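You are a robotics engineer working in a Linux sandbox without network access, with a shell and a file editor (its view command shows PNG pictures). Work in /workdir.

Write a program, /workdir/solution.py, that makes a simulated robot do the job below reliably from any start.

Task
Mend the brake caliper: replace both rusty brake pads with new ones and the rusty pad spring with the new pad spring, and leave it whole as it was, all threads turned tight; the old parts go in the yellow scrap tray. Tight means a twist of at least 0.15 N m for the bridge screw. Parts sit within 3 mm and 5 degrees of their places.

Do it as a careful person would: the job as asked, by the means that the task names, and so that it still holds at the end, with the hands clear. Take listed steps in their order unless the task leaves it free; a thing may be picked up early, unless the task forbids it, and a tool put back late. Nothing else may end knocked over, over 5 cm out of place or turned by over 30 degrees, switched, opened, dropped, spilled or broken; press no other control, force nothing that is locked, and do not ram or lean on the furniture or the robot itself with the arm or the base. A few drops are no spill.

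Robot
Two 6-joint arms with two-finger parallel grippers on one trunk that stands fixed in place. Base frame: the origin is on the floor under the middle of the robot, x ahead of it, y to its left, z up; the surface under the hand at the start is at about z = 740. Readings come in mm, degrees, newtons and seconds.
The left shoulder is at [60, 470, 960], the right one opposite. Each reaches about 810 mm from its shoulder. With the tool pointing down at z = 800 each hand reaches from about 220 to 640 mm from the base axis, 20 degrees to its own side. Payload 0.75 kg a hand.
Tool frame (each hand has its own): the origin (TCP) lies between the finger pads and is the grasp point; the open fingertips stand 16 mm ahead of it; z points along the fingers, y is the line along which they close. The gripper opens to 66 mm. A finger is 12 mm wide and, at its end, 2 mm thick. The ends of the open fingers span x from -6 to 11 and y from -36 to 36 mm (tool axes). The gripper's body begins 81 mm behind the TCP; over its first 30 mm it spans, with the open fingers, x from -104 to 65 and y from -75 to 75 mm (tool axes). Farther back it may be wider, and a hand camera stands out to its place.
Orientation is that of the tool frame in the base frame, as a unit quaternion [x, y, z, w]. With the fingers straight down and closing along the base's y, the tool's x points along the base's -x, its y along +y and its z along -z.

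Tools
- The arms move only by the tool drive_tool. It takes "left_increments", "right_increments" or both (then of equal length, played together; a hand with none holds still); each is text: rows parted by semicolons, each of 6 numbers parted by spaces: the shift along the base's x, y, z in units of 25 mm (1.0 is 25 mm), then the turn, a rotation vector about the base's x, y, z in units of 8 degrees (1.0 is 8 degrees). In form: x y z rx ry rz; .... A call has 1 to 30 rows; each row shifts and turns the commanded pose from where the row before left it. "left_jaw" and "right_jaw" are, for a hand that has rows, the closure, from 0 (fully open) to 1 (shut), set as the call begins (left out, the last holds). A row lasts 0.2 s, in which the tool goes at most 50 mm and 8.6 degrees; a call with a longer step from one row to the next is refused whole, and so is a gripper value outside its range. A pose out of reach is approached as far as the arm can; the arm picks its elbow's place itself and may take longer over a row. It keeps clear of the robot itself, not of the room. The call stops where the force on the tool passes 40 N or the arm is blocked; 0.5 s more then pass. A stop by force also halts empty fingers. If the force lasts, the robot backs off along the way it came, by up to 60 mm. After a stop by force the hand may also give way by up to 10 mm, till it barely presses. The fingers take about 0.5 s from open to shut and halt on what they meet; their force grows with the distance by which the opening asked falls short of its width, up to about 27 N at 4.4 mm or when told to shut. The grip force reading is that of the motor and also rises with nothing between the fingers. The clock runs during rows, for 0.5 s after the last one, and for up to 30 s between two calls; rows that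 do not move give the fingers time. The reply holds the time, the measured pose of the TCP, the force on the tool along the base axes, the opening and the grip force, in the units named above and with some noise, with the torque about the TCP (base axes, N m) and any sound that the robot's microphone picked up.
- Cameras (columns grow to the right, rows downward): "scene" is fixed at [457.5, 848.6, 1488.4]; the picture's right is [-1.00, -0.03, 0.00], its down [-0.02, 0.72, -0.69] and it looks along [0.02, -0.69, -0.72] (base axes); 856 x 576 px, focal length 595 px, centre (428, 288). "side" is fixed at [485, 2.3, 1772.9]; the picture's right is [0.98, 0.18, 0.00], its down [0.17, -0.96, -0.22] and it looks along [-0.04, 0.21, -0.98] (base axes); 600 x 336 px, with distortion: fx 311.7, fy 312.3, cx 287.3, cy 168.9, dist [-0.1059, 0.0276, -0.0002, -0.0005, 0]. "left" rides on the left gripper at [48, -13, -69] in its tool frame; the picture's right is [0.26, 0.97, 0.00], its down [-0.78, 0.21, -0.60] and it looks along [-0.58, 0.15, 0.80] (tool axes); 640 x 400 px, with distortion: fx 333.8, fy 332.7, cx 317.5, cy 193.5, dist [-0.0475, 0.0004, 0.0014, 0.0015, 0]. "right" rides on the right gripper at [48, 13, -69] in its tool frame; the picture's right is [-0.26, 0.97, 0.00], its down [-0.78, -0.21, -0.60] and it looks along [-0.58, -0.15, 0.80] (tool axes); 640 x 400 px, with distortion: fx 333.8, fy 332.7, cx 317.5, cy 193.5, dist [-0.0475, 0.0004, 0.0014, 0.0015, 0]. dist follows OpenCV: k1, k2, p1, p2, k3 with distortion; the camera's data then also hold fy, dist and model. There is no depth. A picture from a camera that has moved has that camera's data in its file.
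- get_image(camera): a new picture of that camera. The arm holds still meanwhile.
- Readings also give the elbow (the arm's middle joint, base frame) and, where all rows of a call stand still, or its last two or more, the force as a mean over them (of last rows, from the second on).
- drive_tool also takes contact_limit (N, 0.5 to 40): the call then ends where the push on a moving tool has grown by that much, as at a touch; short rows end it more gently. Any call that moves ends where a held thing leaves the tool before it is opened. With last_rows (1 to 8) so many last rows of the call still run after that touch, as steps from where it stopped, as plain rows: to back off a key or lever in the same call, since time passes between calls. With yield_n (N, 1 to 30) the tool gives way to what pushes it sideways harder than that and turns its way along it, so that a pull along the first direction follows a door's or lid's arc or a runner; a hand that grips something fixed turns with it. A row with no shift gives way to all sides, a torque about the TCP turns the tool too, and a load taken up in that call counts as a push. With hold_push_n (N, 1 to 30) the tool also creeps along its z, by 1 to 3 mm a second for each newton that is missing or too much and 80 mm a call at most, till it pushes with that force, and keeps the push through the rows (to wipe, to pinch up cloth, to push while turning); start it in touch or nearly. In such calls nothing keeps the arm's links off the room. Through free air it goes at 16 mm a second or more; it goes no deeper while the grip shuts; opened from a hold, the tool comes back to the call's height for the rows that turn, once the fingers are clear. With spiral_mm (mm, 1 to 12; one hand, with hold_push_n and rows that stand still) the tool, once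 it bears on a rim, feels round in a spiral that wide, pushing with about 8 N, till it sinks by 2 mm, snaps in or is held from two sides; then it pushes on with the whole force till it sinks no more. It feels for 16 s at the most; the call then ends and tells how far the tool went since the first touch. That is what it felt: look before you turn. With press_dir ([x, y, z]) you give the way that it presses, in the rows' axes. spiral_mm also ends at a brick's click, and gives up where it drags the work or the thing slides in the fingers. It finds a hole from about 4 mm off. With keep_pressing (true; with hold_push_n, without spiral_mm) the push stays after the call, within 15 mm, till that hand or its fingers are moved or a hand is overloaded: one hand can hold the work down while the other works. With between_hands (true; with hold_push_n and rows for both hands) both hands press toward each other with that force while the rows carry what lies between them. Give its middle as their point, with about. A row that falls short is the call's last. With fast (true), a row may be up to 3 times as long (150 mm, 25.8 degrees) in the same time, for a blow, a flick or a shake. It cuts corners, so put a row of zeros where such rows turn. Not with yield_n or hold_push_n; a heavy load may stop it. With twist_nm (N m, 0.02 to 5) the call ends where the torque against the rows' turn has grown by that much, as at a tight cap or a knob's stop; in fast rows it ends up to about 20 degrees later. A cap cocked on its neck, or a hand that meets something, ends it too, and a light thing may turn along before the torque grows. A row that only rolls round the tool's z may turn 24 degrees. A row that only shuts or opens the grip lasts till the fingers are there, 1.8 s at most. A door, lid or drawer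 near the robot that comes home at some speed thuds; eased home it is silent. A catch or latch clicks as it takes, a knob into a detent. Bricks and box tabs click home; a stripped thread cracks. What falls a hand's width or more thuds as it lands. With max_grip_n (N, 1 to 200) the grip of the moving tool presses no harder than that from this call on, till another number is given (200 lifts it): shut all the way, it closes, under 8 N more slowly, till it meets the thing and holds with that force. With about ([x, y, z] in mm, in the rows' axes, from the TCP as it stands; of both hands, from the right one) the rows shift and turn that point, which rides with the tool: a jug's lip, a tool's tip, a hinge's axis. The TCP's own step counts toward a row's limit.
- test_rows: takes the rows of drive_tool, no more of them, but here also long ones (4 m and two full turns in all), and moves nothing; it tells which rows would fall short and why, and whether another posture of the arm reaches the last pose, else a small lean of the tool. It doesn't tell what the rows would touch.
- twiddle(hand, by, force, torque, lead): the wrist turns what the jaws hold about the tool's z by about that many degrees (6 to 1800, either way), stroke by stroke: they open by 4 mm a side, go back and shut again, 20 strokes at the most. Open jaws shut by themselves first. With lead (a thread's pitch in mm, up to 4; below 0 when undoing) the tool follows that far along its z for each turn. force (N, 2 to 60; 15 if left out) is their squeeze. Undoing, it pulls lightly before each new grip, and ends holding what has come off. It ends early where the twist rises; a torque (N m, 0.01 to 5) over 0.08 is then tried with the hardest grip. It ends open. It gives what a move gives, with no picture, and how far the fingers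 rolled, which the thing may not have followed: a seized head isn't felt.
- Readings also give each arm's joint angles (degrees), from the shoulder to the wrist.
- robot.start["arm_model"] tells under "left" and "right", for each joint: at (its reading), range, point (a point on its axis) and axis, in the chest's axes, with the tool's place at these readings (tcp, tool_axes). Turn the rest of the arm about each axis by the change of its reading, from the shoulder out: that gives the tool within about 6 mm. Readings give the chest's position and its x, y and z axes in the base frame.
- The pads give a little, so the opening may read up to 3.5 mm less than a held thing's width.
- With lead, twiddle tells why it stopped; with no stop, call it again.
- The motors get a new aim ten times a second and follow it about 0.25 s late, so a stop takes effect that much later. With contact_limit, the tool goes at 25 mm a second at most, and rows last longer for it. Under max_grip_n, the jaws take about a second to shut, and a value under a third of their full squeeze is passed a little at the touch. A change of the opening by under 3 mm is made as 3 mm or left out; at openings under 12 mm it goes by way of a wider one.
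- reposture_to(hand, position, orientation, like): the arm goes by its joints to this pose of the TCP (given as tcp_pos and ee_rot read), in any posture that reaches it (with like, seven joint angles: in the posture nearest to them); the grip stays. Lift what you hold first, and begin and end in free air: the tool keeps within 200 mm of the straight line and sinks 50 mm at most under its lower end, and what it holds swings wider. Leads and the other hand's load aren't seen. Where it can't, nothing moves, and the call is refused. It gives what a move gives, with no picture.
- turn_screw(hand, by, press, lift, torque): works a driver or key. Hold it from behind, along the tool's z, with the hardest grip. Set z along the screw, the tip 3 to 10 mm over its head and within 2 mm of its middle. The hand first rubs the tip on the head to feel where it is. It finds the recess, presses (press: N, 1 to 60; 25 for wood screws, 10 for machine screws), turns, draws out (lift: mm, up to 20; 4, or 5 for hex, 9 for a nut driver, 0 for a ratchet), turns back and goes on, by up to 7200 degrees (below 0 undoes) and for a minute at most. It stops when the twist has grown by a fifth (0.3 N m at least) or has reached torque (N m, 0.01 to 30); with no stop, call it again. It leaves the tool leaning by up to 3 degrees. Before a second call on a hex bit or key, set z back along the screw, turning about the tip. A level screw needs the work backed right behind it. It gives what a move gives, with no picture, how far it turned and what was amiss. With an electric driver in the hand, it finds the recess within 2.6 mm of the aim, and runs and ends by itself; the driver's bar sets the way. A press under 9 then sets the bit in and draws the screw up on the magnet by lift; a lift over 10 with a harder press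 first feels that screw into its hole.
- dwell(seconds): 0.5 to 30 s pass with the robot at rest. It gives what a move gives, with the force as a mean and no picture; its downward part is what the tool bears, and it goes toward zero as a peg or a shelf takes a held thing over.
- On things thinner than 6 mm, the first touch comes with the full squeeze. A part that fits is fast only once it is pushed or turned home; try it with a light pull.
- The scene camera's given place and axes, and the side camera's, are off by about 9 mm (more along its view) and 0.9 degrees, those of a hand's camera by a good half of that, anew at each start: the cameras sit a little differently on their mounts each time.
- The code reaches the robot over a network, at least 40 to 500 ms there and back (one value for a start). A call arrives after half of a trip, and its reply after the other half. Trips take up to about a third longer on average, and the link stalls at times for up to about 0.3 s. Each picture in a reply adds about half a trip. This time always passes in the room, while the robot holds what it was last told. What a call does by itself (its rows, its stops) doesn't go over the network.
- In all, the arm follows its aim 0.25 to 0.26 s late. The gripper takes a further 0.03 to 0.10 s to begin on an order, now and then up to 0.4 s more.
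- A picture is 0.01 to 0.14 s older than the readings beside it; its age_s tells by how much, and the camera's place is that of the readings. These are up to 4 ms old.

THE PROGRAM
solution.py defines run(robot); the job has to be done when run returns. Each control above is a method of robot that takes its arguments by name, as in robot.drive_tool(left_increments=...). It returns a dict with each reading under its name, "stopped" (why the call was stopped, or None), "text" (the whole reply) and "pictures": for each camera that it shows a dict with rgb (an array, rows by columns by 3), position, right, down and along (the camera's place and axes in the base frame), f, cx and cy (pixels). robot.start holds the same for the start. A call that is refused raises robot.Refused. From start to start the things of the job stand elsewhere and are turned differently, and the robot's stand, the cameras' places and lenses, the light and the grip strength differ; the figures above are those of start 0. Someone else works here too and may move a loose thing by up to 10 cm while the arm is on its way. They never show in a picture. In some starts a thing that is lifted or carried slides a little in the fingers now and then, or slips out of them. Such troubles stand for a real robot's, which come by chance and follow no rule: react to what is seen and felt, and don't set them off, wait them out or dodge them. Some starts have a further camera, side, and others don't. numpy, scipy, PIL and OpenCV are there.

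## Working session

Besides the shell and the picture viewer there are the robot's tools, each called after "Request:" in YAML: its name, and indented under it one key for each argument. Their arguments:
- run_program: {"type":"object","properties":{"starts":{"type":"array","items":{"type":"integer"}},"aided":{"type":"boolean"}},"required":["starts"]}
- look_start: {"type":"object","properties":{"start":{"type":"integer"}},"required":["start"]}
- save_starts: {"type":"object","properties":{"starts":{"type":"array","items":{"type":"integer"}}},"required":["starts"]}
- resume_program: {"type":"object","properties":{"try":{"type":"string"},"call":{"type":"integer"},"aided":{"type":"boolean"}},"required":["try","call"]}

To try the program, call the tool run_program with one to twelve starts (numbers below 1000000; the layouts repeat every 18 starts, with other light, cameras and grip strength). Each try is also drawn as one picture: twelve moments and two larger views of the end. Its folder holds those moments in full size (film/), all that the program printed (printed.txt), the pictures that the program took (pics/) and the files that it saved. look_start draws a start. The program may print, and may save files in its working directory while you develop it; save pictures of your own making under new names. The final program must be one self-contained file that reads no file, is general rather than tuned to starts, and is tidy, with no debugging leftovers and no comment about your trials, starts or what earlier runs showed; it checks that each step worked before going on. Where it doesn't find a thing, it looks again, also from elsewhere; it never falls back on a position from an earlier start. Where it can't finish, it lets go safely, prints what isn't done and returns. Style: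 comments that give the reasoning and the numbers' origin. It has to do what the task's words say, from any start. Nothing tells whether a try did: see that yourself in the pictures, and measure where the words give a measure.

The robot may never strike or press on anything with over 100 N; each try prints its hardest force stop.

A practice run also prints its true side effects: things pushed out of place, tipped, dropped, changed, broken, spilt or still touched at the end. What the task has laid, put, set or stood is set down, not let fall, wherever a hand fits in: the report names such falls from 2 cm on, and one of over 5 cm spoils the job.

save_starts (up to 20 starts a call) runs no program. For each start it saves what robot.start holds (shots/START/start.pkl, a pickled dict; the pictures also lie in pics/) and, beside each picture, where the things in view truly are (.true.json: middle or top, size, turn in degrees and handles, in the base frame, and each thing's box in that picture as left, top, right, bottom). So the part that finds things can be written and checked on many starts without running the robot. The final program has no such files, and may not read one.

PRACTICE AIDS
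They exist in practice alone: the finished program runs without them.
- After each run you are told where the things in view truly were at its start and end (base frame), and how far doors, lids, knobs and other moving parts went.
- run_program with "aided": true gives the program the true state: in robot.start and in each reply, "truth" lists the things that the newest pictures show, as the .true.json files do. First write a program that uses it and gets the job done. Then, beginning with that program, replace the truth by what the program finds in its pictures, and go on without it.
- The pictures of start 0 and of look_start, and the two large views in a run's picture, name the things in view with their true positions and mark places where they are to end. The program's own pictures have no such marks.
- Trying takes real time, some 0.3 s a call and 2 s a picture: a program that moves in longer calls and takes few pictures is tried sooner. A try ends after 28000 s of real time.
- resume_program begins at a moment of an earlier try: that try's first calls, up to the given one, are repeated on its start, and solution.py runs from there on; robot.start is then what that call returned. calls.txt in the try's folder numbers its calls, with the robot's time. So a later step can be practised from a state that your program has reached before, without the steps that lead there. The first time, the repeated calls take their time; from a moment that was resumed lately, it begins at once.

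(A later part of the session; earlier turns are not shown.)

```bash
cd /workdir && ls && wc -l src/*.py && cat bd.sh build.sh mk.sh
```

```text
__pycache__
an1.py
an2.py
an3.py
an4.py
an5.py
an6.py
bd.sh
build.sh
cal0.pkl
cal1.pkl
carry.py
d3
dev.py
drv.py
ed.py
finger.pkl
fv.py
kin.py
layouts.py
lg.py
lib0.py
m1.txt
m_boss.py
m_cal.py
m_cal2.py
m_finger.py
m_kin.py
m_rack.py
m_spring.py
m_steel.py
m_tray.py
meas.py
mk.sh
mock.py
mon.txt
mont.py
old
pics
pl6.py
plot.py
runs
s014.pkl
s015.pkl
s016.pkl
sag.py
shots
shv.py
solution.py
src
src_025
st1.py
start0
summ.py
t1.py
t2.py
t_dbg.py
t_hand.py
t_hunt.py
t_reach.py
t_reach2.py
trs.py
trs2.py
tru.py
trv.sh
tw.py
v
wv.py
x1.py
x2.py
x3.py
x4.py
x5.py
x6.py
x7.py
x8.py
x_common.py
x_dev.py
x_drop.py
zoom.py
   114 src/a_geom.py
    93 src/b_shape.py
   145 src/c_parts.py
   363 src/d_see.py
   229 src/e_arm.py
   140 src/f_cell.py
   241 src/g_move.py
   313 src/h_hand.py
   195 src/i_screw.py
   396 src/j_job.py
  2229 total
#!/bin/sh
# bd.sh [RESUME path|-] [STOP_AFTER]
cd /workdir; cat src/*.py x_dev.py > solution.py
[ -n "$1" ] && [ "$1" != "-" ] && echo "RESUME = '/workdir/runs/$1'" >> solution.py
[ -n "$2" ] && echo "STOP_AFTER = $2" >> solution.py
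python3 -c "import ast;ast.parse(open('solution.py').read())" && python3 -m pyflakes solution.py 2>/dev/null | grep -v redefinition | head
#!/bin/bash
# usage: build.sh main.py  -> solution.py
cd /workdir; cat src/*.py $@ > solution.py; python3 -m py_compile solution.py
export OMP_NUM_THREADS=1 OPENBLAS_NUM_THREADS=1
(timeout 550 python3 mock.py $1 > m1.txt 2>&1) & timeout 550 python3 mock.py $2; wait; cat m1.txt
```

```bash
cd /workdir && cat src/a_geom.py src/b_shape.py src/c_parts.py
```

```text
from collections import namedtuple
from functools import lru_cache
from itertools import islice

import cv2
import numpy as np
from scipy import ndimage
from scipy.spatial import ConvexHull
from scipy.spatial.transform import Rotation

norm = np.linalg.norm
EX, EY, EZ = np.eye(3)
ORIGIN = np.zeros(3)


# ---------------------------------------------------------------------------------------------
# Poses. A pose is a 4 x 4 matrix in mm. A small change of a pose is six numbers: a shift in mm
# and a rotation vector in degrees, both along the base axes, turning about a named point.
# ---------------------------------------------------------------------------------------------

def turn(vector):
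    return Rotation.from_rotvec(vector, degrees=True).as_matrix()


def turn_of(matrix):
    return Rotation.from_matrix(matrix).as_rotvec(degrees=True)


def rot_x(angle):
    c, s = np.cos(np.radians(angle)), np.sin(np.radians(angle))
    return np.array([[1., 0, 0], [0, c, -s], [0, s, c]])


def rot_y(angle):
    c, s = np.cos(np.radians(angle)), np.sin(np.radians(angle))
    return np.array([[c, 0, s], [0, 1., 0], [-s, 0, c]])


def rot_z(angle):
    c, s = np.cos(np.radians(angle)), np.sin(np.radians(angle))
    return np.array([[c, -s, 0], [s, c, 0], [0, 0, 1.]])


def pose(position=(0, 0, 0), rotation=np.eye(3)):
    result = np.eye(4)
    result[:3, :3], result[:3, 3] = rotation, position
    return result


def inv(a):
    return pose(-a[:3, :3].T @ a[:3, 3], a[:3, :3].T)


def carry(a, points):
    return np.asarray(points, float) @ a[:3, :3].T + a[:3, 3]


def shifted(a, shift):
    return pose(shift) @ a


def raised(a, height):
    return shifted(a, EZ * height)


def backed(tool, distance):
    """The tool drawn back along its fingers."""
    return tool @ pose((0, 0, -distance))


def motion(change, about=ORIGIN):
    """The pose that applies a change of six numbers about the given point."""
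    rotation = turn(change[3:])
    return pose(about + change[:3] - rotation @ about, rotation)


def turned(a, vector, about):
    return motion(np.r_[ORIGIN, vector], about) @ a


def change_between(a, b, about=None):
    """The six numbers that take pose a to pose b, about a's origin unless a point is given."""
    about = a[:3, 3] if about is None else about
    step = b @ inv(a)
    return np.r_[carry(step, about) - about, turn_of(step[:3, :3])]


def unit(vector):
    return vector / norm(vector, axis=-1, keepdims=True)


def angle_between(a, b):
    return np.degrees(np.arccos(np.clip(unit(a) @ unit(b), -1, 1)))


def yaw_of(a):
    return np.degrees(np.arctan2(a[1, 0], a[0, 0]))


def wrapped(angle, period=360):
    return (angle + period / 2) % period - period / 2


def spread(mm, degrees):
    """Covariance of a change, from standard deviations (one number, or one for each axis)."""
    return np.diag(np.r_[np.ones(3) * mm, np.ones(3) * degrees] ** 2)


def lever(offset):
    """Maps a change about one point to the same change about a point lying `offset` from it."""
    result = np.eye(6)
    result[:3, 3:] = np.radians(np.cross(offset, np.eye(3)))
    return result


# ---------------------------------------------------------------------------------------------
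# Shapes. Every thing is a few convex solids, each of one paint.
# ---------------------------------------------------------------------------------------------

GREY, DARK, YELLOW, RED, RUST, BLUE, TEAL, GREEN, DIM, STEEL = range(10)


class Solid:
    """A convex hull. `trust` weighs its outline in a fit; at 0 it only hides what lies behind."""

    def __init__(self, points, paint, trust=1.0):
        self.points, self.paint, self.trust = np.asarray(points, float), paint, trust
        hull = ConvexHull(self.points)
        _, first, face = np.unique(hull.equations.round(3) + 0.0, axis=0, return_index=True,
                                   return_inverse=True)
        self.planes, face = hull.equations[first], face.ravel()
        self.triangles, self.normals = self.points[hull.simplices], hull.equations[:, :3]
        self.edges = [(*sorted(set(hull.simplices[i]) & set(hull.simplices[j])), face[i], face[j])
                      for i, near in enumerate(hull.neighbors) for j in near
                      if i < j and face[i] != face[j]]


class Shape:
    """Solids that move as one, with points every 1.5 mm along their edges."""

    def __init__(self, solids):
        self.solids = solids
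        self.planes = np.vstack([s.planes for s in solids])
        self.starts = np.cumsum([0] + [len(s.planes) for s in solids[:-1]])
        self.paints = np.array([s.paint for s in solids])
        self.corners = np.vstack([s.points for s in solids])
        self.middle = (self.corners.min(0) + self.corners.max(0)) / 2
        self.radius = norm(self.corners - self.middle, axis=1).max()
        rows = []
        for solid, start in zip(solids, self.starts):
            for a, b, face, other in solid.edges if solid.trust else []:
                a, b = solid.points[a], solid.points[b]
                count = int(np.ceil(norm(b - a) / 1.5))
                rows += [np.r_[a + (b - a) * (k + .5) / count, (b - a) / count, start + face,
                               start + other, solid.paint, solid.trust] for k in range(count)]
        rows = np.array(rows).reshape(-1, 10)
        self.spots, self.steps, self.trust = rows[:, :3], rows[:, 3:6], rows[:, 9]
        self.faces, self.spot_paint = rows[:, 6:8].astype(int), rows[:, 8].astype(int)

    def hit(self, origin, rays):
        """How far along each ray (in its own lengths) the shape begins, and the paint there."""
        slope = (rays @ self.planes[:, :3].T).astype(np.float32)
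        slope[slope == 0] = 1e-9
        reach = -(self.planes[:, :3] @ origin + self.planes[:, 3]).astype(np.float32) / slope
        enter = np.maximum.reduceat(np.where(slope < 0, reach, -np.inf), self.starts, axis=1)
        leave = np.minimum.reduceat(np.where(slope > 0, reach, np.inf), self.starts, axis=1)
        enter[(enter >= leave) | (leave <= 0)] = np.inf
        return enter.min(1), self.paints[enter.argmin(1)]

    def clearance(self, points):
        """A lower bound on each point's distance from the shape; below 0 inside it."""
        depth = points @ self.planes[:, :3].T + self.planes[:, 3]
        return np.maximum.reduceat(depth, self.starts, axis=1).min(1)

    def skin(self, count):
        """At most so many points spread over the surface, with the normal and the paint at each."""
        corners, normals, paints = (np.concatenate(x) for x in zip(*(
            (solid.triangles, solid.normals, [solid.paint] * len(solid.normals)) for solid in self.solids)))
        areas = np.cumsum(norm(np.cross(corners[:, 1] - corners[:, 0], corners[:, 2] - corners[:, 0]), axis=1))
        k = np.searchsorted(areas, (np.arange(count) + .5) / count * areas[-1])
        points = np.einsum("nc,ncx->nx", np.random.default_rng(0).dirichlet((1, 1, 1), count), corners[k])
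        outer = self.clearance(points + .5 * normals[k]) > .2
        return points[outer], normals[k[outer]], paints[k[outer]]


def joined(*members):
    """One shape from several, each given with its place."""
    return Shape([Solid(carry(place, solid.points), solid.paint, solid.trust)
                  for shape, place in members for solid in shape.solids])


def box(xs, ys, zs):
    return np.array([[x, y, z] for x in xs for y in ys for z in zs], float)


def slab(half_x, half_y, radius, zs, middle=(0, 0), count=5):
    """Corner points of an upright prism over a rectangle with rounded corners."""
    arc = np.radians(np.linspace(0, 90, count))
    quarter = np.c_[half_x - radius + radius * np.cos(arc), half_y - radius + radius * np.sin(arc)]
    ring = np.vstack([quarter * (a, b) for a in (1, -1) for b in (1, -1)])
    return np.array([[x + middle[0], y + middle[1], z]
                     for x, y in np.unique(ring.round(6), axis=0) for z in zs])


def disc(radius, zs, middle=(0, 0), count=6):
    return slab(radius, radius, radius, zs, middle, count)


# ---------------------------------------------------------------------------------------------
# The things of the job. Sizes are in mm, measured by fitting these solids to close pictures.
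# Fixtures have their origin on the bench under their middle; loose parts as noted.
# ---------------------------------------------------------------------------------------------

BENCH = 740.        # height of the bench top, from the task
DECK = 96.          # the caliper's machined top face, over the bench
SCREW_SPAN = 56.    # each threaded hole lies this far along the caliper from its middle
PAD_SEAT = 18.5     # a seated pad's middle lies this far from the disc's middle plane
PAD_HEIGHT = 76.    # and this high over the bench
SPRING_SEAT = 90.   # the spring lies on the pads' shoulders, between their tabs
HEAD_SEAT = 112.    # a tight screw's head bears on the bridge at this height
PITCH = 1.25        # M8
SCREW_FREE = 7.7    # a screw that has left its thread stands this much higher
TRAY_FLOOR = 4.

# Paint, then mean and deviation of colour_features() for it.
PAINTS = [(GREY, (-.1, 0, 0), (.3, .04, .07)), (DARK, (-1.3, 0, 0), (.35, .06, .08)),
          (YELLOW, (-.45, .17, -1.1), (.35, .08, .35)), (RED, (-.8, 1.0, -.5), (.3, .3, .2)),
          (RUST, (-1., .35, -.4), (.35, .1, .14)), (BLUE, (-.6, -.55, .85), (.35, .2, .25)),
          (TEAL, (-.85, -.45, .35), (.3, .13, .1)), (GREEN, (-.6, -.7, -.2), (.3, .2, .12))]


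def across(points):
    """Lays an upright prism along x: its outline then spans y and z."""
    return points[:, [2, 0, 1]]


@lru_cache(maxsize=200)
def finger_shape(gap):
    """Both fingers at an opening, in the tool's axes: a wedge to the tip, and the bow behind it."""
    y = gap / 2
    wedge = np.vstack([box((-2, 8), (y, y + 1.7), [16]), box((-16.6, 16.1), (y + 4, y + 19.7), [-25])])
    bow = np.vstack([box((-17.5, 17), (y + 4, y + 21), [-23]), box((-22, 20), [y + 38], [-36]),
                     box((-36, 27), (y + 9, y + 42), [-80])])
    return Shape([Solid(points * (1, side, 1), DARK, trust)
                  for side in (1, -1) for points, trust in ((wedge, 1), (bow, 0))])


@lru_cache(maxsize=70)
def hand_shape(gap):
    """What may touch things: the fingers, their rail, the motor, a camera on either side, the wrist."""
    y = gap / 2
    bow = np.vstack([box((-17.5, 17), (y + 4, y + 21), [-23]), box((-23, 23), (y + 6, y + 38), [-40]),
                     box((-19, 19), (y + 6, y + 42), [-80])])
    rail = np.vstack([box((-21, 21), (-75, 75), (-79, -103)), box((-24, 33), (-25, 25), (-79, -103))])
    housing = np.vstack([box([x], (-22, 22), [z]) for x, z in ((-103, -94), (-113, -117), (-72, -140),
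                                                               (-25, -105), (-25, -140))])
    bodies = [bow, bow * (1, -1, 1), rail, box((-30, 30), (-32, 32), (-100, -190)), housing,
              box((36, 66), (-25, 25), (-65, -95)), box((-38, 38), (-38, 38), (-165, -240))]
    return Shape([*finger_shape(gap).solids[::2], *(Solid(points, DARK) for points in bodies)])


def stand_shape():
    """The table that the arms stand on; it is higher than the bench."""
    return Shape([Solid(box((-200, 235), (-700, 700), (0, 150)), DARK, 0)])


def ring(points, halves, paint, trust):
    """Four solids that make up a convex body with an upright rectangular opening through it."""
    solids = []
    for side in (1, -1):
        for axis, half in enumerate(halves):
            outer = points[side * points[:, axis] > 0]
            inner = outer.copy()
            inner[:, axis] = side * half
            solids.append(Solid(np.vstack([outer, inner]), paint, trust))
    return solids


def caliper_shape():
    """Lengthwise along y. The window for the pads is 52 by 84; four pieces surround it."""
    face = slab(37.9, 67.7, 6.5, (DECK - .4, DECK - .2))
    body = np.vstack([slab(38, 67.8, 6.5, [DECK - .4]), slab(40.7, 70.5, 10, [DECK - 3.2]),
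                      slab(41.7, 71.5, 10, (44, DECK - 6)), slab(38.7, 68.5, 10, [39])])
    solids = [Solid(box((-61.7, 61.7), (-103.8, 103.8), (0, 9.7)), TEAL),
              Solid(box((-10.5, 10.5), (-72, 72), (9, 74)), GREY, 0),
              *ring(face, (26, 42), GREY, 1), *ring(body, (26.3, 42.3), RED, .3)]
    for side in (1, -1):
        solids += [Solid(box((side * 26, side * 26.3), (-42, 42), (40, DECK - .4)), DARK, 0),
                   Solid(box((-26, 26), (side * 42, side * 42.3), (40, DECK - .4)), DARK, 0),
                   Solid(np.vstack([box((-10, 10), [side * 60, side * 72], (9, 57)),
                                    box((-10, 10), [side * 90], (9, 35))]), GREY, 0),
                   Solid(disc(5.5, (DECK - 1, DECK + 4), (0, side * SCREW_SPAN), 3), GREY, 0)]
        for end in (1, -1):
            piston = np.vstack([disc(20.7, (side * 36, side * 52.2), (end * 21, 66), 4),
                                disc(17.7, [side * 55.2], (end * 21, 66), 4)])
            solids += [Solid(across(piston), RED, .2),
                       Solid(across(disc(6.4, (side * 38, side * 50.4), (end * 58, 76), 3)), DARK, .1),
                       Solid(disc(5.3, (9.7, 14), (side * 49.3, end * 91.3), 3), GREY, .3)]
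    return Shape(solids)


def rack_shape():
    """The rack of new pads; its two slots run along y."""
    return Shape([Solid(box((-42, 42), (-50, 50), (0, 19.5)), DARK),
                  Solid(box((-42, 42), (-66, 66), (0, 3)), DARK),
                  *(Solid(disc(5.3, (3, 8), (0, y), 3), GREY, .3) for y in (-58, 58))])


def key_shape():
    """The hex key in its block, about the key's shaft; the block runs along +y."""
    handle = np.vstack([slab(37.7, 8.7, 6, (100, 112)), slab(34.7, 4.7, 3, (96, 116))])
    return Shape([Solid(box((-14, 14), (-16, 114), (0, 34.5)), GREY, 0),
                  Solid(box((-14, 14), (-32, 130), (0, 8)), GREY, 0),
                  Solid(disc(3.2, (34, 90), count=3), DARK), Solid(handle, GREEN),
                  Solid(disc(6, (83.5, 98), count=3), GREEN, .2),
                  *(Solid(disc(4.6, (34.4, 34.6), (0, y)), DARK) for y in (62, 98))])


def tray_shape():
    """Lengthwise along y; its wall ends in a wider lip."""
    wall = np.vstack([slab(83, 108, 10, [0]), slab(84, 109, 11, [36])])
    return Shape([Solid(slab(75, 100, 10, (0, TRAY_FLOOR)), YELLOW, 0), *ring(wall, (74, 99), YELLOW, 1),
                  *ring(slab(88, 113, 17, (36, 40)), (77, 102), YELLOW, 1)])


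def pad_shape(plate, lining):
    """Origin in the middle of its 14 x 82 x 64 box; the lining faces +x, the tab is on top."""
    return Shape([Solid(across(slab(41, 22.9, 4.2, (-7, -2.3), (0, -9.1), 4)), plate),
                  Solid(across(slab(13.9, 15.9, 4.5, (-7, -2.3), (0, 15.9), 4)), plate),
                  Solid(across(slab(38.5, 22, 4, (-2.3, 6.8), (0, -9), 4)), lining, .15)])


def bridge_shape():
    """Origin between its feet, level with their soles; lengthwise along y."""
    bar = np.vstack([slab(13.05, 69.2, 13, (9, 15), count=7), slab(12, 68.2, 12, (8, 16), count=7)])
    return Shape([Solid(bar, YELLOW),
                  *(Solid(disc(11.9, (0, 8.5), (0, y)), YELLOW) for y in (-SCREW_SPAN, SCREW_SPAN))])


def screw_shape():
    """Origin under the head, 13 wide and 8 high; the M8 shank reaches 25 down from there."""
    return Shape([Solid(np.vstack([disc(6.5, (0, 7.5)), disc(5.9, [8.1])]), DARK),
                  Solid(disc(3.5, (-25, 0), count=4), DARK, .5)])


def spring_shape(paint):
    """Origin under its middle. A bent sheet: two flat wings along y and a hump between them."""
    solids = [Solid(box((-19, 19), (-8.2, 8.2), (11.8, 12.6)), paint)]
    for side in (1, -1):
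        wall = np.vstack([box((-19, 19), (9.9, 10.7), [0]), box((-19, 19), (7.4, 8.2), [12.6])])
        solids += [Solid(points * (1, side, 1), paint) for points in (wall, box((-19, 19), (10.6, 40), (0, .8)))]
    return Shape(solids)
```

```bash
cd /workdir && cat src/d_see.py
```

```text
# ---------------------------------------------------------------------------------------------
# Pictures, and fitting shapes to them.
# ---------------------------------------------------------------------------------------------

def camera_pose(data):
    axes = np.array([data["right"], data["down"], data["along"]], float).T
    return pose(data["position"], Rotation.from_matrix(axes).as_matrix())


def on_plane(camera, rays, height):
    """Where sight lines meet a level plane."""
    rays = rays @ camera[:3, :3].T
    return camera[:3, 3] + rays * (height - camera[2, 3]) / np.minimum(rays[..., 2:], -1e-3)


def over_bench(points):
    return (points[..., 0] > 250) & (points[..., 0] < 850) & (abs(points[..., 1]) < 680)


class Lens:
    def __init__(self, data):
        self.size = np.array(np.shape(data["rgb"])[1::-1])
        self.focal = np.array([data["f"], data.get("fy", data["f"])], float)
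        self.centre = np.array([data["cx"], data["cy"]], float)
        self.dist = np.array(data.get("dist", np.zeros(5)), float)

    def _bend(self, flat):
        k1, k2, p1, p2, k3 = self.dist
        x, y = flat[..., 0], flat[..., 1]
        r2 = np.minimum(x * x + y * y, 2.2)
        gain = 1 + r2 * (k1 + r2 * (k2 + r2 * k3))
        return np.stack([x * gain + 2 * p1 * x * y + p2 * (r2 + 2 * x * x),
                         y * gain + 2 * p2 * x * y + p1 * (r2 + 2 * y * y)], -1)

    def pixels(self, points):
        """Where points given in the camera's own axes show."""
        flat = points[..., :2] / np.maximum(points[..., 2:], 5.)
        return self._bend(np.clip(flat, -4, 4)) * self.focal + self.centre

    def rays(self, pixels):
        """Sight lines through pixels, in the camera's own axes and of depth 1."""
        aim = (np.asarray(pixels, float) - self.centre) / self.focal
        flat = aim.copy()
        for _ in range(5):
            flat += aim - self._bend(flat)
        return np.concatenate([flat, np.ones_like(flat[..., :1])], -1)

    def shows(self, pixels, margin=3):
        return ((pixels >= margin) & (pixels <= self.size - 1 - margin)).all(-1)


class Picture(Lens):
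    """A picture, and for each paint a map of how likely each pixel is to show it."""

    def __init__(self, data, cast=None):
        super().__init__(data)
        self.rgb, self.given, self.lens = np.asarray(data["rgb"], np.float32), camera_pose(data), Lens(data)
        self.grid = np.stack(np.meshgrid(np.arange(2, self.size[0], 4), np.arange(2, self.size[1], 4)), -1)
        self.cast = cast
        features = self._colour_features()
        odds = np.zeros((STEEL + 1, *self.rgb.shape[:2]), np.float32)
        for paint, mean, deviation in PAINTS:
            miss = (((features - np.float32(mean)) / np.float32(deviation)) ** 2).sum(2)
            odds[paint] = (1 + miss / 6) ** -4.5 / np.prod(deviation)
        self.paint = odds / odds.sum(0)
        # A new lining is as grey as the bench, only dimmer, by 0.35 to 1 in log brightness.
        self.paint[DIM] = self.paint[[GREY, DARK]].sum(0) * np.clip((.5 - abs(features[..., 0] + .68)) / .14, 0, 1)
        # Bright steel shines from dark grey to white, but always about 0.09 bluer than the bench.
        tint = cv2.GaussianBlur(features[..., 2], (0, 0), .9)
        self.paint[STEEL] = self.paint[GREY] * np.clip(np.minimum(tint - .03, .24 - tint) / .035, 0, 1)

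    def _colour_features(self):
        """Log brightness, red-green and blue-yellow, all relative to the bench's grey."""
        logs = np.log(self.rgb[2::4, 2::4] + 10)
        light = logs.mean(2)
        grey = (np.ptp(logs, axis=2) < .33) & (light >= np.percentile(light, 95) - .45)
        if self.cast is None:
            bench = grey & over_bench(on_plane(self.given, self.rays(self.grid), BENCH))
            self.cast = np.median((logs - light[..., None])[bench], axis=0) if bench.any() else np.zeros(3)
        white = self.cast + (np.median(light[grey]) if grey.sum() > 100 else np.log(180))
        logs = np.log(cv2.GaussianBlur(self.rgb, (0, 0), .7) + 10) - np.float32(white - .05)
        red, green, blue = np.moveaxis(logs, 2, 0)
        return np.dstack([(red + green + blue) / 3, red - green, blue - (red + green) / 2])

    def uncovered(self, camera, things):
        """For every fourth pixel, whether none of the things shows there."""
        depth = first_hit(camera, self.rays(self.grid.reshape(-1, 2)), things)[0]
        return np.isinf(depth).reshape(self.grid.shape[:2])


def sample(image, pixels):
    pixels = pixels.astype(np.float32)
    return cv2.remap(image, pixels[..., 0], pixels[..., 1], cv2.INTER_LINEAR,
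                     borderMode=cv2.BORDER_REPLICATE)


def first_hit(camera, rays, things):
    """Depth and paint of the nearest thing along sight lines; the bench counts as grey."""
    depth, paint = np.full(len(rays), np.inf), np.full(len(rays), GREY)
    for shape, place in things:
        local = inv(place) @ camera
        turned_rays = rays @ local[:3, :3].T
        off = norm(np.cross(unit(turned_rays), shape.middle - local[:3, 3]), axis=1)
        near = np.flatnonzero(off < shape.radius)
        if len(near):
            reach, colour = shape.hit(local[:3, 3], turned_rays[near])
            paint[near] = np.where(reach < depth[near], colour, paint[near])
            depth[near] = np.minimum(depth[near], reach)
    return depth, paint


class Outline:
    """The points where some things' silhouettes should part two paints in a picture."""

    def __init__(self, picture, camera, things, others=(), margin=3, most=420, side=2.5):
        parts = []
        for shape, place in things:
            facing = shape.planes @ np.r_[carry(inv(place), camera[:3, 3]), 1] > 0
            rim = facing[shape.faces[:, 0]] != facing[shape.faces[:, 1]]
            outward = shape.planes[shape.faces[rim], :3].sum(1)
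            parts.append((carry(place, shape.spots[rim]), shape.steps[rim] @ place[:3, :3].T,
                          outward @ place[:3, :3].T, shape.spot_paint[rim], shape.trust[rim]))
        points, steps, outward, paint, trust = (np.concatenate(x) for x in zip(*parts))
        view = inv(camera)
        local = carry(view, points)
        pixels = picture.pixels(local)
        along = picture.pixels(carry(view, points + .1 * steps)) - pixels
        length = 10 * norm(along, axis=1) * picture.shows(pixels, margin) * (local[:, 2] > 15)
        # One point for about every 3 px of outline, so that near and far edges count alike.
        marks = np.cumsum(length) // max(3., length.sum() / (2 * most))
        keep = np.flatnonzero(np.diff(marks, prepend=0) > 0)
        points, outward, paint, trust, local, pixels, along = (
            x[keep] for x in (points, outward, paint, trust, local, pixels, along))
        normals = unit(along[:, ::-1] * (1, -1))
        out = picture.pixels(carry(view, points + .01 * outward)) - pixels
        normals *= np.where((out * normals).sum(1) < 0, -1, 1)[:, None]
        probes = np.vstack([pixels + k * normals for k in (-.5, -side, .7, side)])
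        depth, seen = first_hit(camera, picture.rays(probes), [*things, *others])
        depth, seen = depth.reshape(4, -1), seen.reshape(4, -1)
        keep = ((depth[0] > local[:, 2] - 2.5) & (seen[0] == paint) & (seen[1] == paint)
                & (seen[2] == seen[3]) & (seen[3] != paint))
        self.points, self.pixels, self.normals = points[keep], pixels[keep], normals[keep]
        self.inner, self.outer, self.trust = paint[keep], seen[3][keep], trust[keep]
        self.picture, self.view = picture, view

    def slopes(self, about):
        """Pixels of travel of each point for each of the six numbers of a change."""
        moved = [carry(self.view @ motion(.01 * change, about), self.points) for change in np.eye(6)]
        return np.moveaxis(self.picture.pixels(np.array(moved)) - self.pixels, 0, 2) * 100

    def edges(self, reach):
        """Along each normal: offsets of colour steps, and how well each suits the two paints."""
        offsets = np.arange(-reach - 3, reach + 3.1, .5)
        line = self.pixels[:, None] + offsets[:, None] * self.normals[:, None]
        along = self.normals[:, None, ::-1] * (1, -1)
        colours = sum(sample(self.picture.rgb, line + k * along) for k in (-1, 0, 1)) / 3
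        lead = np.zeros(line.shape[:2])
        for paint in set(self.inner) | set(self.outer):
            sign = 1. * (self.inner == paint) - .5 * (self.outer == paint)
            lead += sign[:, None] * sample(self.picture.paint[paint], line)
        count = len(offsets) - 12
        suits = sum(lead[:, k:k + count] - lead[:, 12 - k:12 - k + count] for k in (0, 1, 2, 3)) / 4
        slope = sum(colours[:, 6 + k:6 + k + count] - colours[:, 6 - k:6 - k + count] for k in (1, 2))
        slope = norm(slope, axis=2)
        # Steel loses its tint at a grazing view, so there any sharp step from a grey counts too.
        grey = sample(self.picture.paint[GREY], line)[:, 2:2 + count] * (self.inner == STEEL)[:, None]
        suits = np.maximum(suits, grey * np.clip((slope - 12) / 50, 0, .5))
        before, here, after = slope[:, :-2], slope[:, 1:-1], slope[:, 2:]
        peak = (here > before) & (here >= after) & self.picture.shows(line[:, 7:-7], 2)
        fine = .25 * (before - after) / np.minimum(before - 2 * here + after, -1e-6)
        worth = np.clip(suits[:, 1:-1], 0, 1) * (here / slope.max(1, keepdims=True).clip(12)) ** .5
        return offsets[7:-7] + np.clip(fine, -.25, .25), peak * worth


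class Fit:
    """A fitted motion of the things (base frame), its covariance and how much outline agreed."""

    def __init__(self, step, covariance=None, count=0, share=0.):
        self.step, self.covariance, self.count, self.share = step, covariance, count, share

    def good(self, count=40, share=.6):
        return self.count >= count and self.share >= share


def contrast(line, paints, free, pixels, side):
    """For trial places of an outline's points: how well they part their paints, summed."""
    score, valid = 0, True
    for sign in (-1, 1):
        x, y = np.moveaxis(np.rint(pixels + sign * side * line.normals).astype(int), -1, 0)
        valid &= free[(y // 4 + 1).clip(0, free.shape[0] - 1), (x // 4 + 1).clip(0, free.shape[1] - 1)]
        x, y = x.clip(0, paints.shape[2] - 1), y.clip(0, paints.shape[1] - 1)
        score = score - sign * (paints[line.inner, y, x] - .5 * paints[line.outer, y, x])
    return (score * valid).sum(-1)


def blurred(paints, blur):
    return np.array([cv2.GaussianBlur(paint, (0, 0), blur) for paint in paints])


def rough_search(picture, camera, things, others, covariance, about):
    """A change within the covariance under which the outline parts the right paints best."""
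    line = Outline(picture, camera, things, margin=-70, most=200, side=4)
    if len(line.points) < 10:
        return np.zeros(6)
    free, chance = np.pad(picture.uncovered(camera, others), 1), np.random.default_rng(0)
    slopes, root = line.slopes(about), np.linalg.cholesky(covariance)
    mean, scatter = np.zeros(6), 1.3 * np.eye(6)
    for blur, counts in ((4, (3000, 1000)), (2.5, (600, 600)), (1.5, (400, 400))):
        paints = blurred(picture.paint, blur)
        for count in counts:
            draws = mean + chance.standard_normal((count, 6)) @ scatter.T
            pixels = line.pixels + np.tensordot(draws @ root.T, slopes, (1, 2))
            score = contrast(line, paints, free, pixels, blur + 1) - .4 * (draws ** 2).sum(1)
            best = draws[np.argsort(-score)[:25]]
            mean = best[:10].mean(0)
            scatter = np.linalg.cholesky(np.cov(best.T) + .1 * scatter @ scatter.T)
    return root @ best[0]


def fit(picture, camera, things, others, covariance, about, search=False):
    """Moves `things` as one, within the covariance (about a point), onto their outline."""
    stiffness, change = np.linalg.inv(covariance), np.zeros(6)
    if search:
        change = rough_search(picture, camera, things, others, covariance, about)
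    for reach, widths in ((12, (6, 5, 4, 3, 2.5)), (6, (3, 2.2, 1.6, 1.2)), (4, (1.2, .9, .7, .7))):
        step = motion(change, about)
        line = Outline(picture, camera, [(shape, step @ place) for shape, place in things], others)
        if len(line.points) < 8:
            return Fit(np.eye(4))
        offsets, worth = line.edges(reach)
        slopes = (line.normals[:, :, None] * line.slopes(about + change[:3])).sum(1)
        more = np.zeros(6)
        for width in widths:
            miss = offsets - (slopes @ more)[:, None]
            odds = worth * np.exp(-.5 * (miss / width) ** 2)
            total = odds.sum(1)
            aim = (odds * offsets).sum(1) / (total + 1e-9)
            # Neighbouring points share their errors: about eight of them count as one.
            weight = line.trust * total / (total + .12) / (8 * (.7 * width) ** 2)
            known = stiffness + slopes.T @ (weight[:, None] * slopes)
            more = np.linalg.solve(known, slopes.T @ (weight * aim) - stiffness @ change)
        change = change + more
    agreed = ((abs(offsets - (slopes @ more)[:, None]) < 1.2) & (worth > .2)).any(1)
    return Fit(motion(change, about), np.linalg.inv(known), int(agreed.sum()),
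               float(np.average(agreed, weights=line.trust)))


def patches(picture, camera, paint, height, size, free):
    """Points on a level plane where a paint gathers over about `size` mm, the strongest first."""
    points = np.stack(np.meshgrid(np.arange(250, 850, 4.), np.arange(-680, 680, 4.), [height]), -1)[:, :, 0]
    local = carry(inv(camera), points)
    pixels = picture.pixels(local)
    shown = picture.paint[paint] * cv2.resize(np.float32(free), tuple(picture.size))
    seen = sample(cv2.GaussianBlur(shown, (0, 0), 1), pixels) * picture.shows(pixels) * (local[..., 2] > 30)
    gathered = cv2.GaussianBlur(np.float32(seen), (0, 0), size / 12)
    peaks = (gathered == cv2.dilate(gathered, np.ones((9, 9)))) & (gathered > max(.04, .2 * gathered.max()))
    return points[peaks][np.argsort(-gathered[peaks])]


def hunt(picture, camera, shape, paint, rests, others):
    """Places on the bench where the shape, in one of its resting poses, fits; the best first."""
    free = picture.uncovered(camera, others)
    marked = np.vstack([solid.points for solid in shape.solids if solid.paint == paint])
    size = np.ptp(marked, axis=0).prod() ** (1 / 3)
    steps = np.linspace(-1, 1, 15) * (8 + .3 * size)
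    shifts = np.array([[x, y] for x in steps for y in steps])
    height = carry(rests[0], marked.mean(0))[2]
    paints, trials = blurred(picture.paint, 1.5), []
    for point in patches(picture, camera, paint, height, size, free)[:6]:
        for rest in rests:
            place = shifted(rest, (point - carry(rest, marked.mean(0))) * (1, 1, 0))
            line = Outline(picture, camera, [(shape, place)], margin=-40, most=100, side=2)
            if len(line.points) >= 12:
                pixels = line.pixels + np.tensordot(shifts, line.slopes(point)[..., :2], (1, 2))
                score = contrast(line, paints, np.pad(free, 1), pixels, 2.5) / (len(line.points) + 10)
                trials.append((score.max(), shifted(place, np.r_[shifts[score.argmax()], 0])))
    found = []
    for _, place in sorted(trials, key=lambda trial: -trial[0])[:4]:
        about = carry(place, shape.middle)
        result = fit(picture, camera, [(shape, place)], others, spread((6, 6, 4), (1, 1, 8)), about)
        if result.good(14, .6):
            found.append((result.share - 3 / result.count, result.step @ place))
    return sorted(found, key=lambda entry: -entry[0])


class Witness:
    """What a picture says about a fallen part: by how much each pixel suits each paint better
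    than it suits the things known to lie there."""

    def __init__(self, picture, camera, others):
        self.picture, self.camera, self.others = picture, camera, others
        self.depth, behind = (each.reshape(picture.grid.shape[:2]).repeat(4, 0).repeat(4, 1)
                              for each in first_hit(camera, picture.rays(picture.grid.reshape(-1, 2)), others))
        paints = picture.paint.copy()
        # Shadows on the bench look like lining, and steel does not always show its tint.
        paints[GREY] *= 1 - np.maximum(paints[STEEL], .6 * paints[DIM])
        paints[STEEL] = (picture.paint[GREY] + paints[STEEL]) / 2
        self.gain = blurred(paints - np.take_along_axis(paints, behind[None], 0), 1.2)

    def says(self, points, paint):
        """The gain where these points show, and whether they do."""
        local = carry(inv(self.camera), points)
        pixels = self.picture.pixels(local)
        x, y = np.moveaxis(np.int32(pixels + .5).clip(0, self.picture.size - 1), -1, 0)
        shown = self.picture.shows(pixels) & (local[..., 2] > 30) & (local[..., 2] < self.depth[y, x] + 3)
        return self.gain[paint, y, x] * shown, shown


def lattice(*axes):
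    return np.stack(np.meshgrid(*axes, indexing="ij"), -1)


def clusters(witnesses, paint, near):
    """Points in the room around `near` where all pictures that see them show a paint."""
    span = np.arange(-210, 211, 6.)
    points = lattice(near[0] + span, near[1] + span, BENCH + np.arange(2, 170, 6.))
    gains, shown = zip(*(witness.says(points, paint) for witness in witnesses))
    agreed = np.where(shown, gains, 1).min(0).clip(0) * (np.sum(shown, axis=0) >= min(2, len(witnesses)))
    mass = ndimage.gaussian_filter(agreed, 2)
    peaks = (mass == ndimage.maximum_filter(mass, 11)) & (mass > max(.01, .2 * mass.max()))
    return points[peaks][np.argsort(-mass[peaks])]


def likeliest(witnesses, shape, point, gaps):
    """The score and pose near a point in which the shape covers most of what looks like it.

    Many random attitudes are improved side by side. `gaps` tells how deep points lie in things."""
    skin, normals, paints = shape.skin(450)
    span, chance = np.arange(-75, 76, 3.), np.random.default_rng(0)
    depths = np.array([gaps(sheet.reshape(-1, 3)) for sheet in point + lattice(span, span, span)])
    depths = (-1.5 - depths.reshape((len(span),) * 3)).clip(0, 10)

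    def scores(turns, middles, every):
        points = (skin[::every] - shape.middle) @ turns.transpose(0, 2, 1) + middles[:, None]
        cells = np.int32((points - point - span[0]) / 3 + .5).clip(0, len(span) - 1)
        total = -.3 * depths[tuple(np.moveaxis(cells, -1, 0))].mean(1)
        for witness in witnesses:
            facing = (unit(witness.camera[:3, 3] - middles)[:, None] @ turns @ normals[::every].T)[:, 0]
            total += (witness.says(points, paints[::every])[0] * facing.clip(0)).mean(1)
        return total

    def improved(turns, middles, sizes, every):
        for size in sizes:
            steps = size * chance.standard_normal((len(turns), 24, 6)) * chance.random((len(turns), 24, 1))
            steps[:, 0] = 0
            turns = (turn(2 * steps[..., 3:].reshape(-1, 3)).reshape(-1, 24, 3, 3) @ turns[:, None]).reshape(-1, 3, 3)
            middles = (middles[:, None] + steps[..., :3]).reshape(-1, 3)
            score = scores(turns, middles, every)
            best = score.reshape(-1, 24).argmax(1) + np.arange(0, len(score), 24)
            turns, middles = turns[best], middles[best]
        order = np.argsort(-score[best])
        return turns[order], middles[order], score[best][order]

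    turns, middles = Rotation.random(4000, 0).as_matrix(), point + 9 * chance.standard_normal((4000, 3))
    best = np.argsort(-scores(turns, middles, 4))[:90]
    turns, middles, _ = improved(turns[best], middles[best], (12, 12, 10, 8, 8, 6, 6, 4), 4)
    # The parts look much alike when turned over, so the best few are tried each way round.
    flips = np.array([np.eye(3), rot_x(180), rot_y(180), rot_z(180)])
    turns, middles = (turns[:7, None] @ flips).reshape(-1, 3, 3), middles[:7].repeat(4, 0)
    turns, middles, _ = improved(turns, middles, (10, 10, 8, 6, 6, 4, 4, 3, 3), 2)
    turns, middles, score = improved(turns[:8], middles[:8], (4, 4, 3, 3, 2, 2, 2, 1.5, 1.5, 1, 1), 1)
    return score[0], pose(middles[0] - turns[0] @ shape.middle, turns[0])
```

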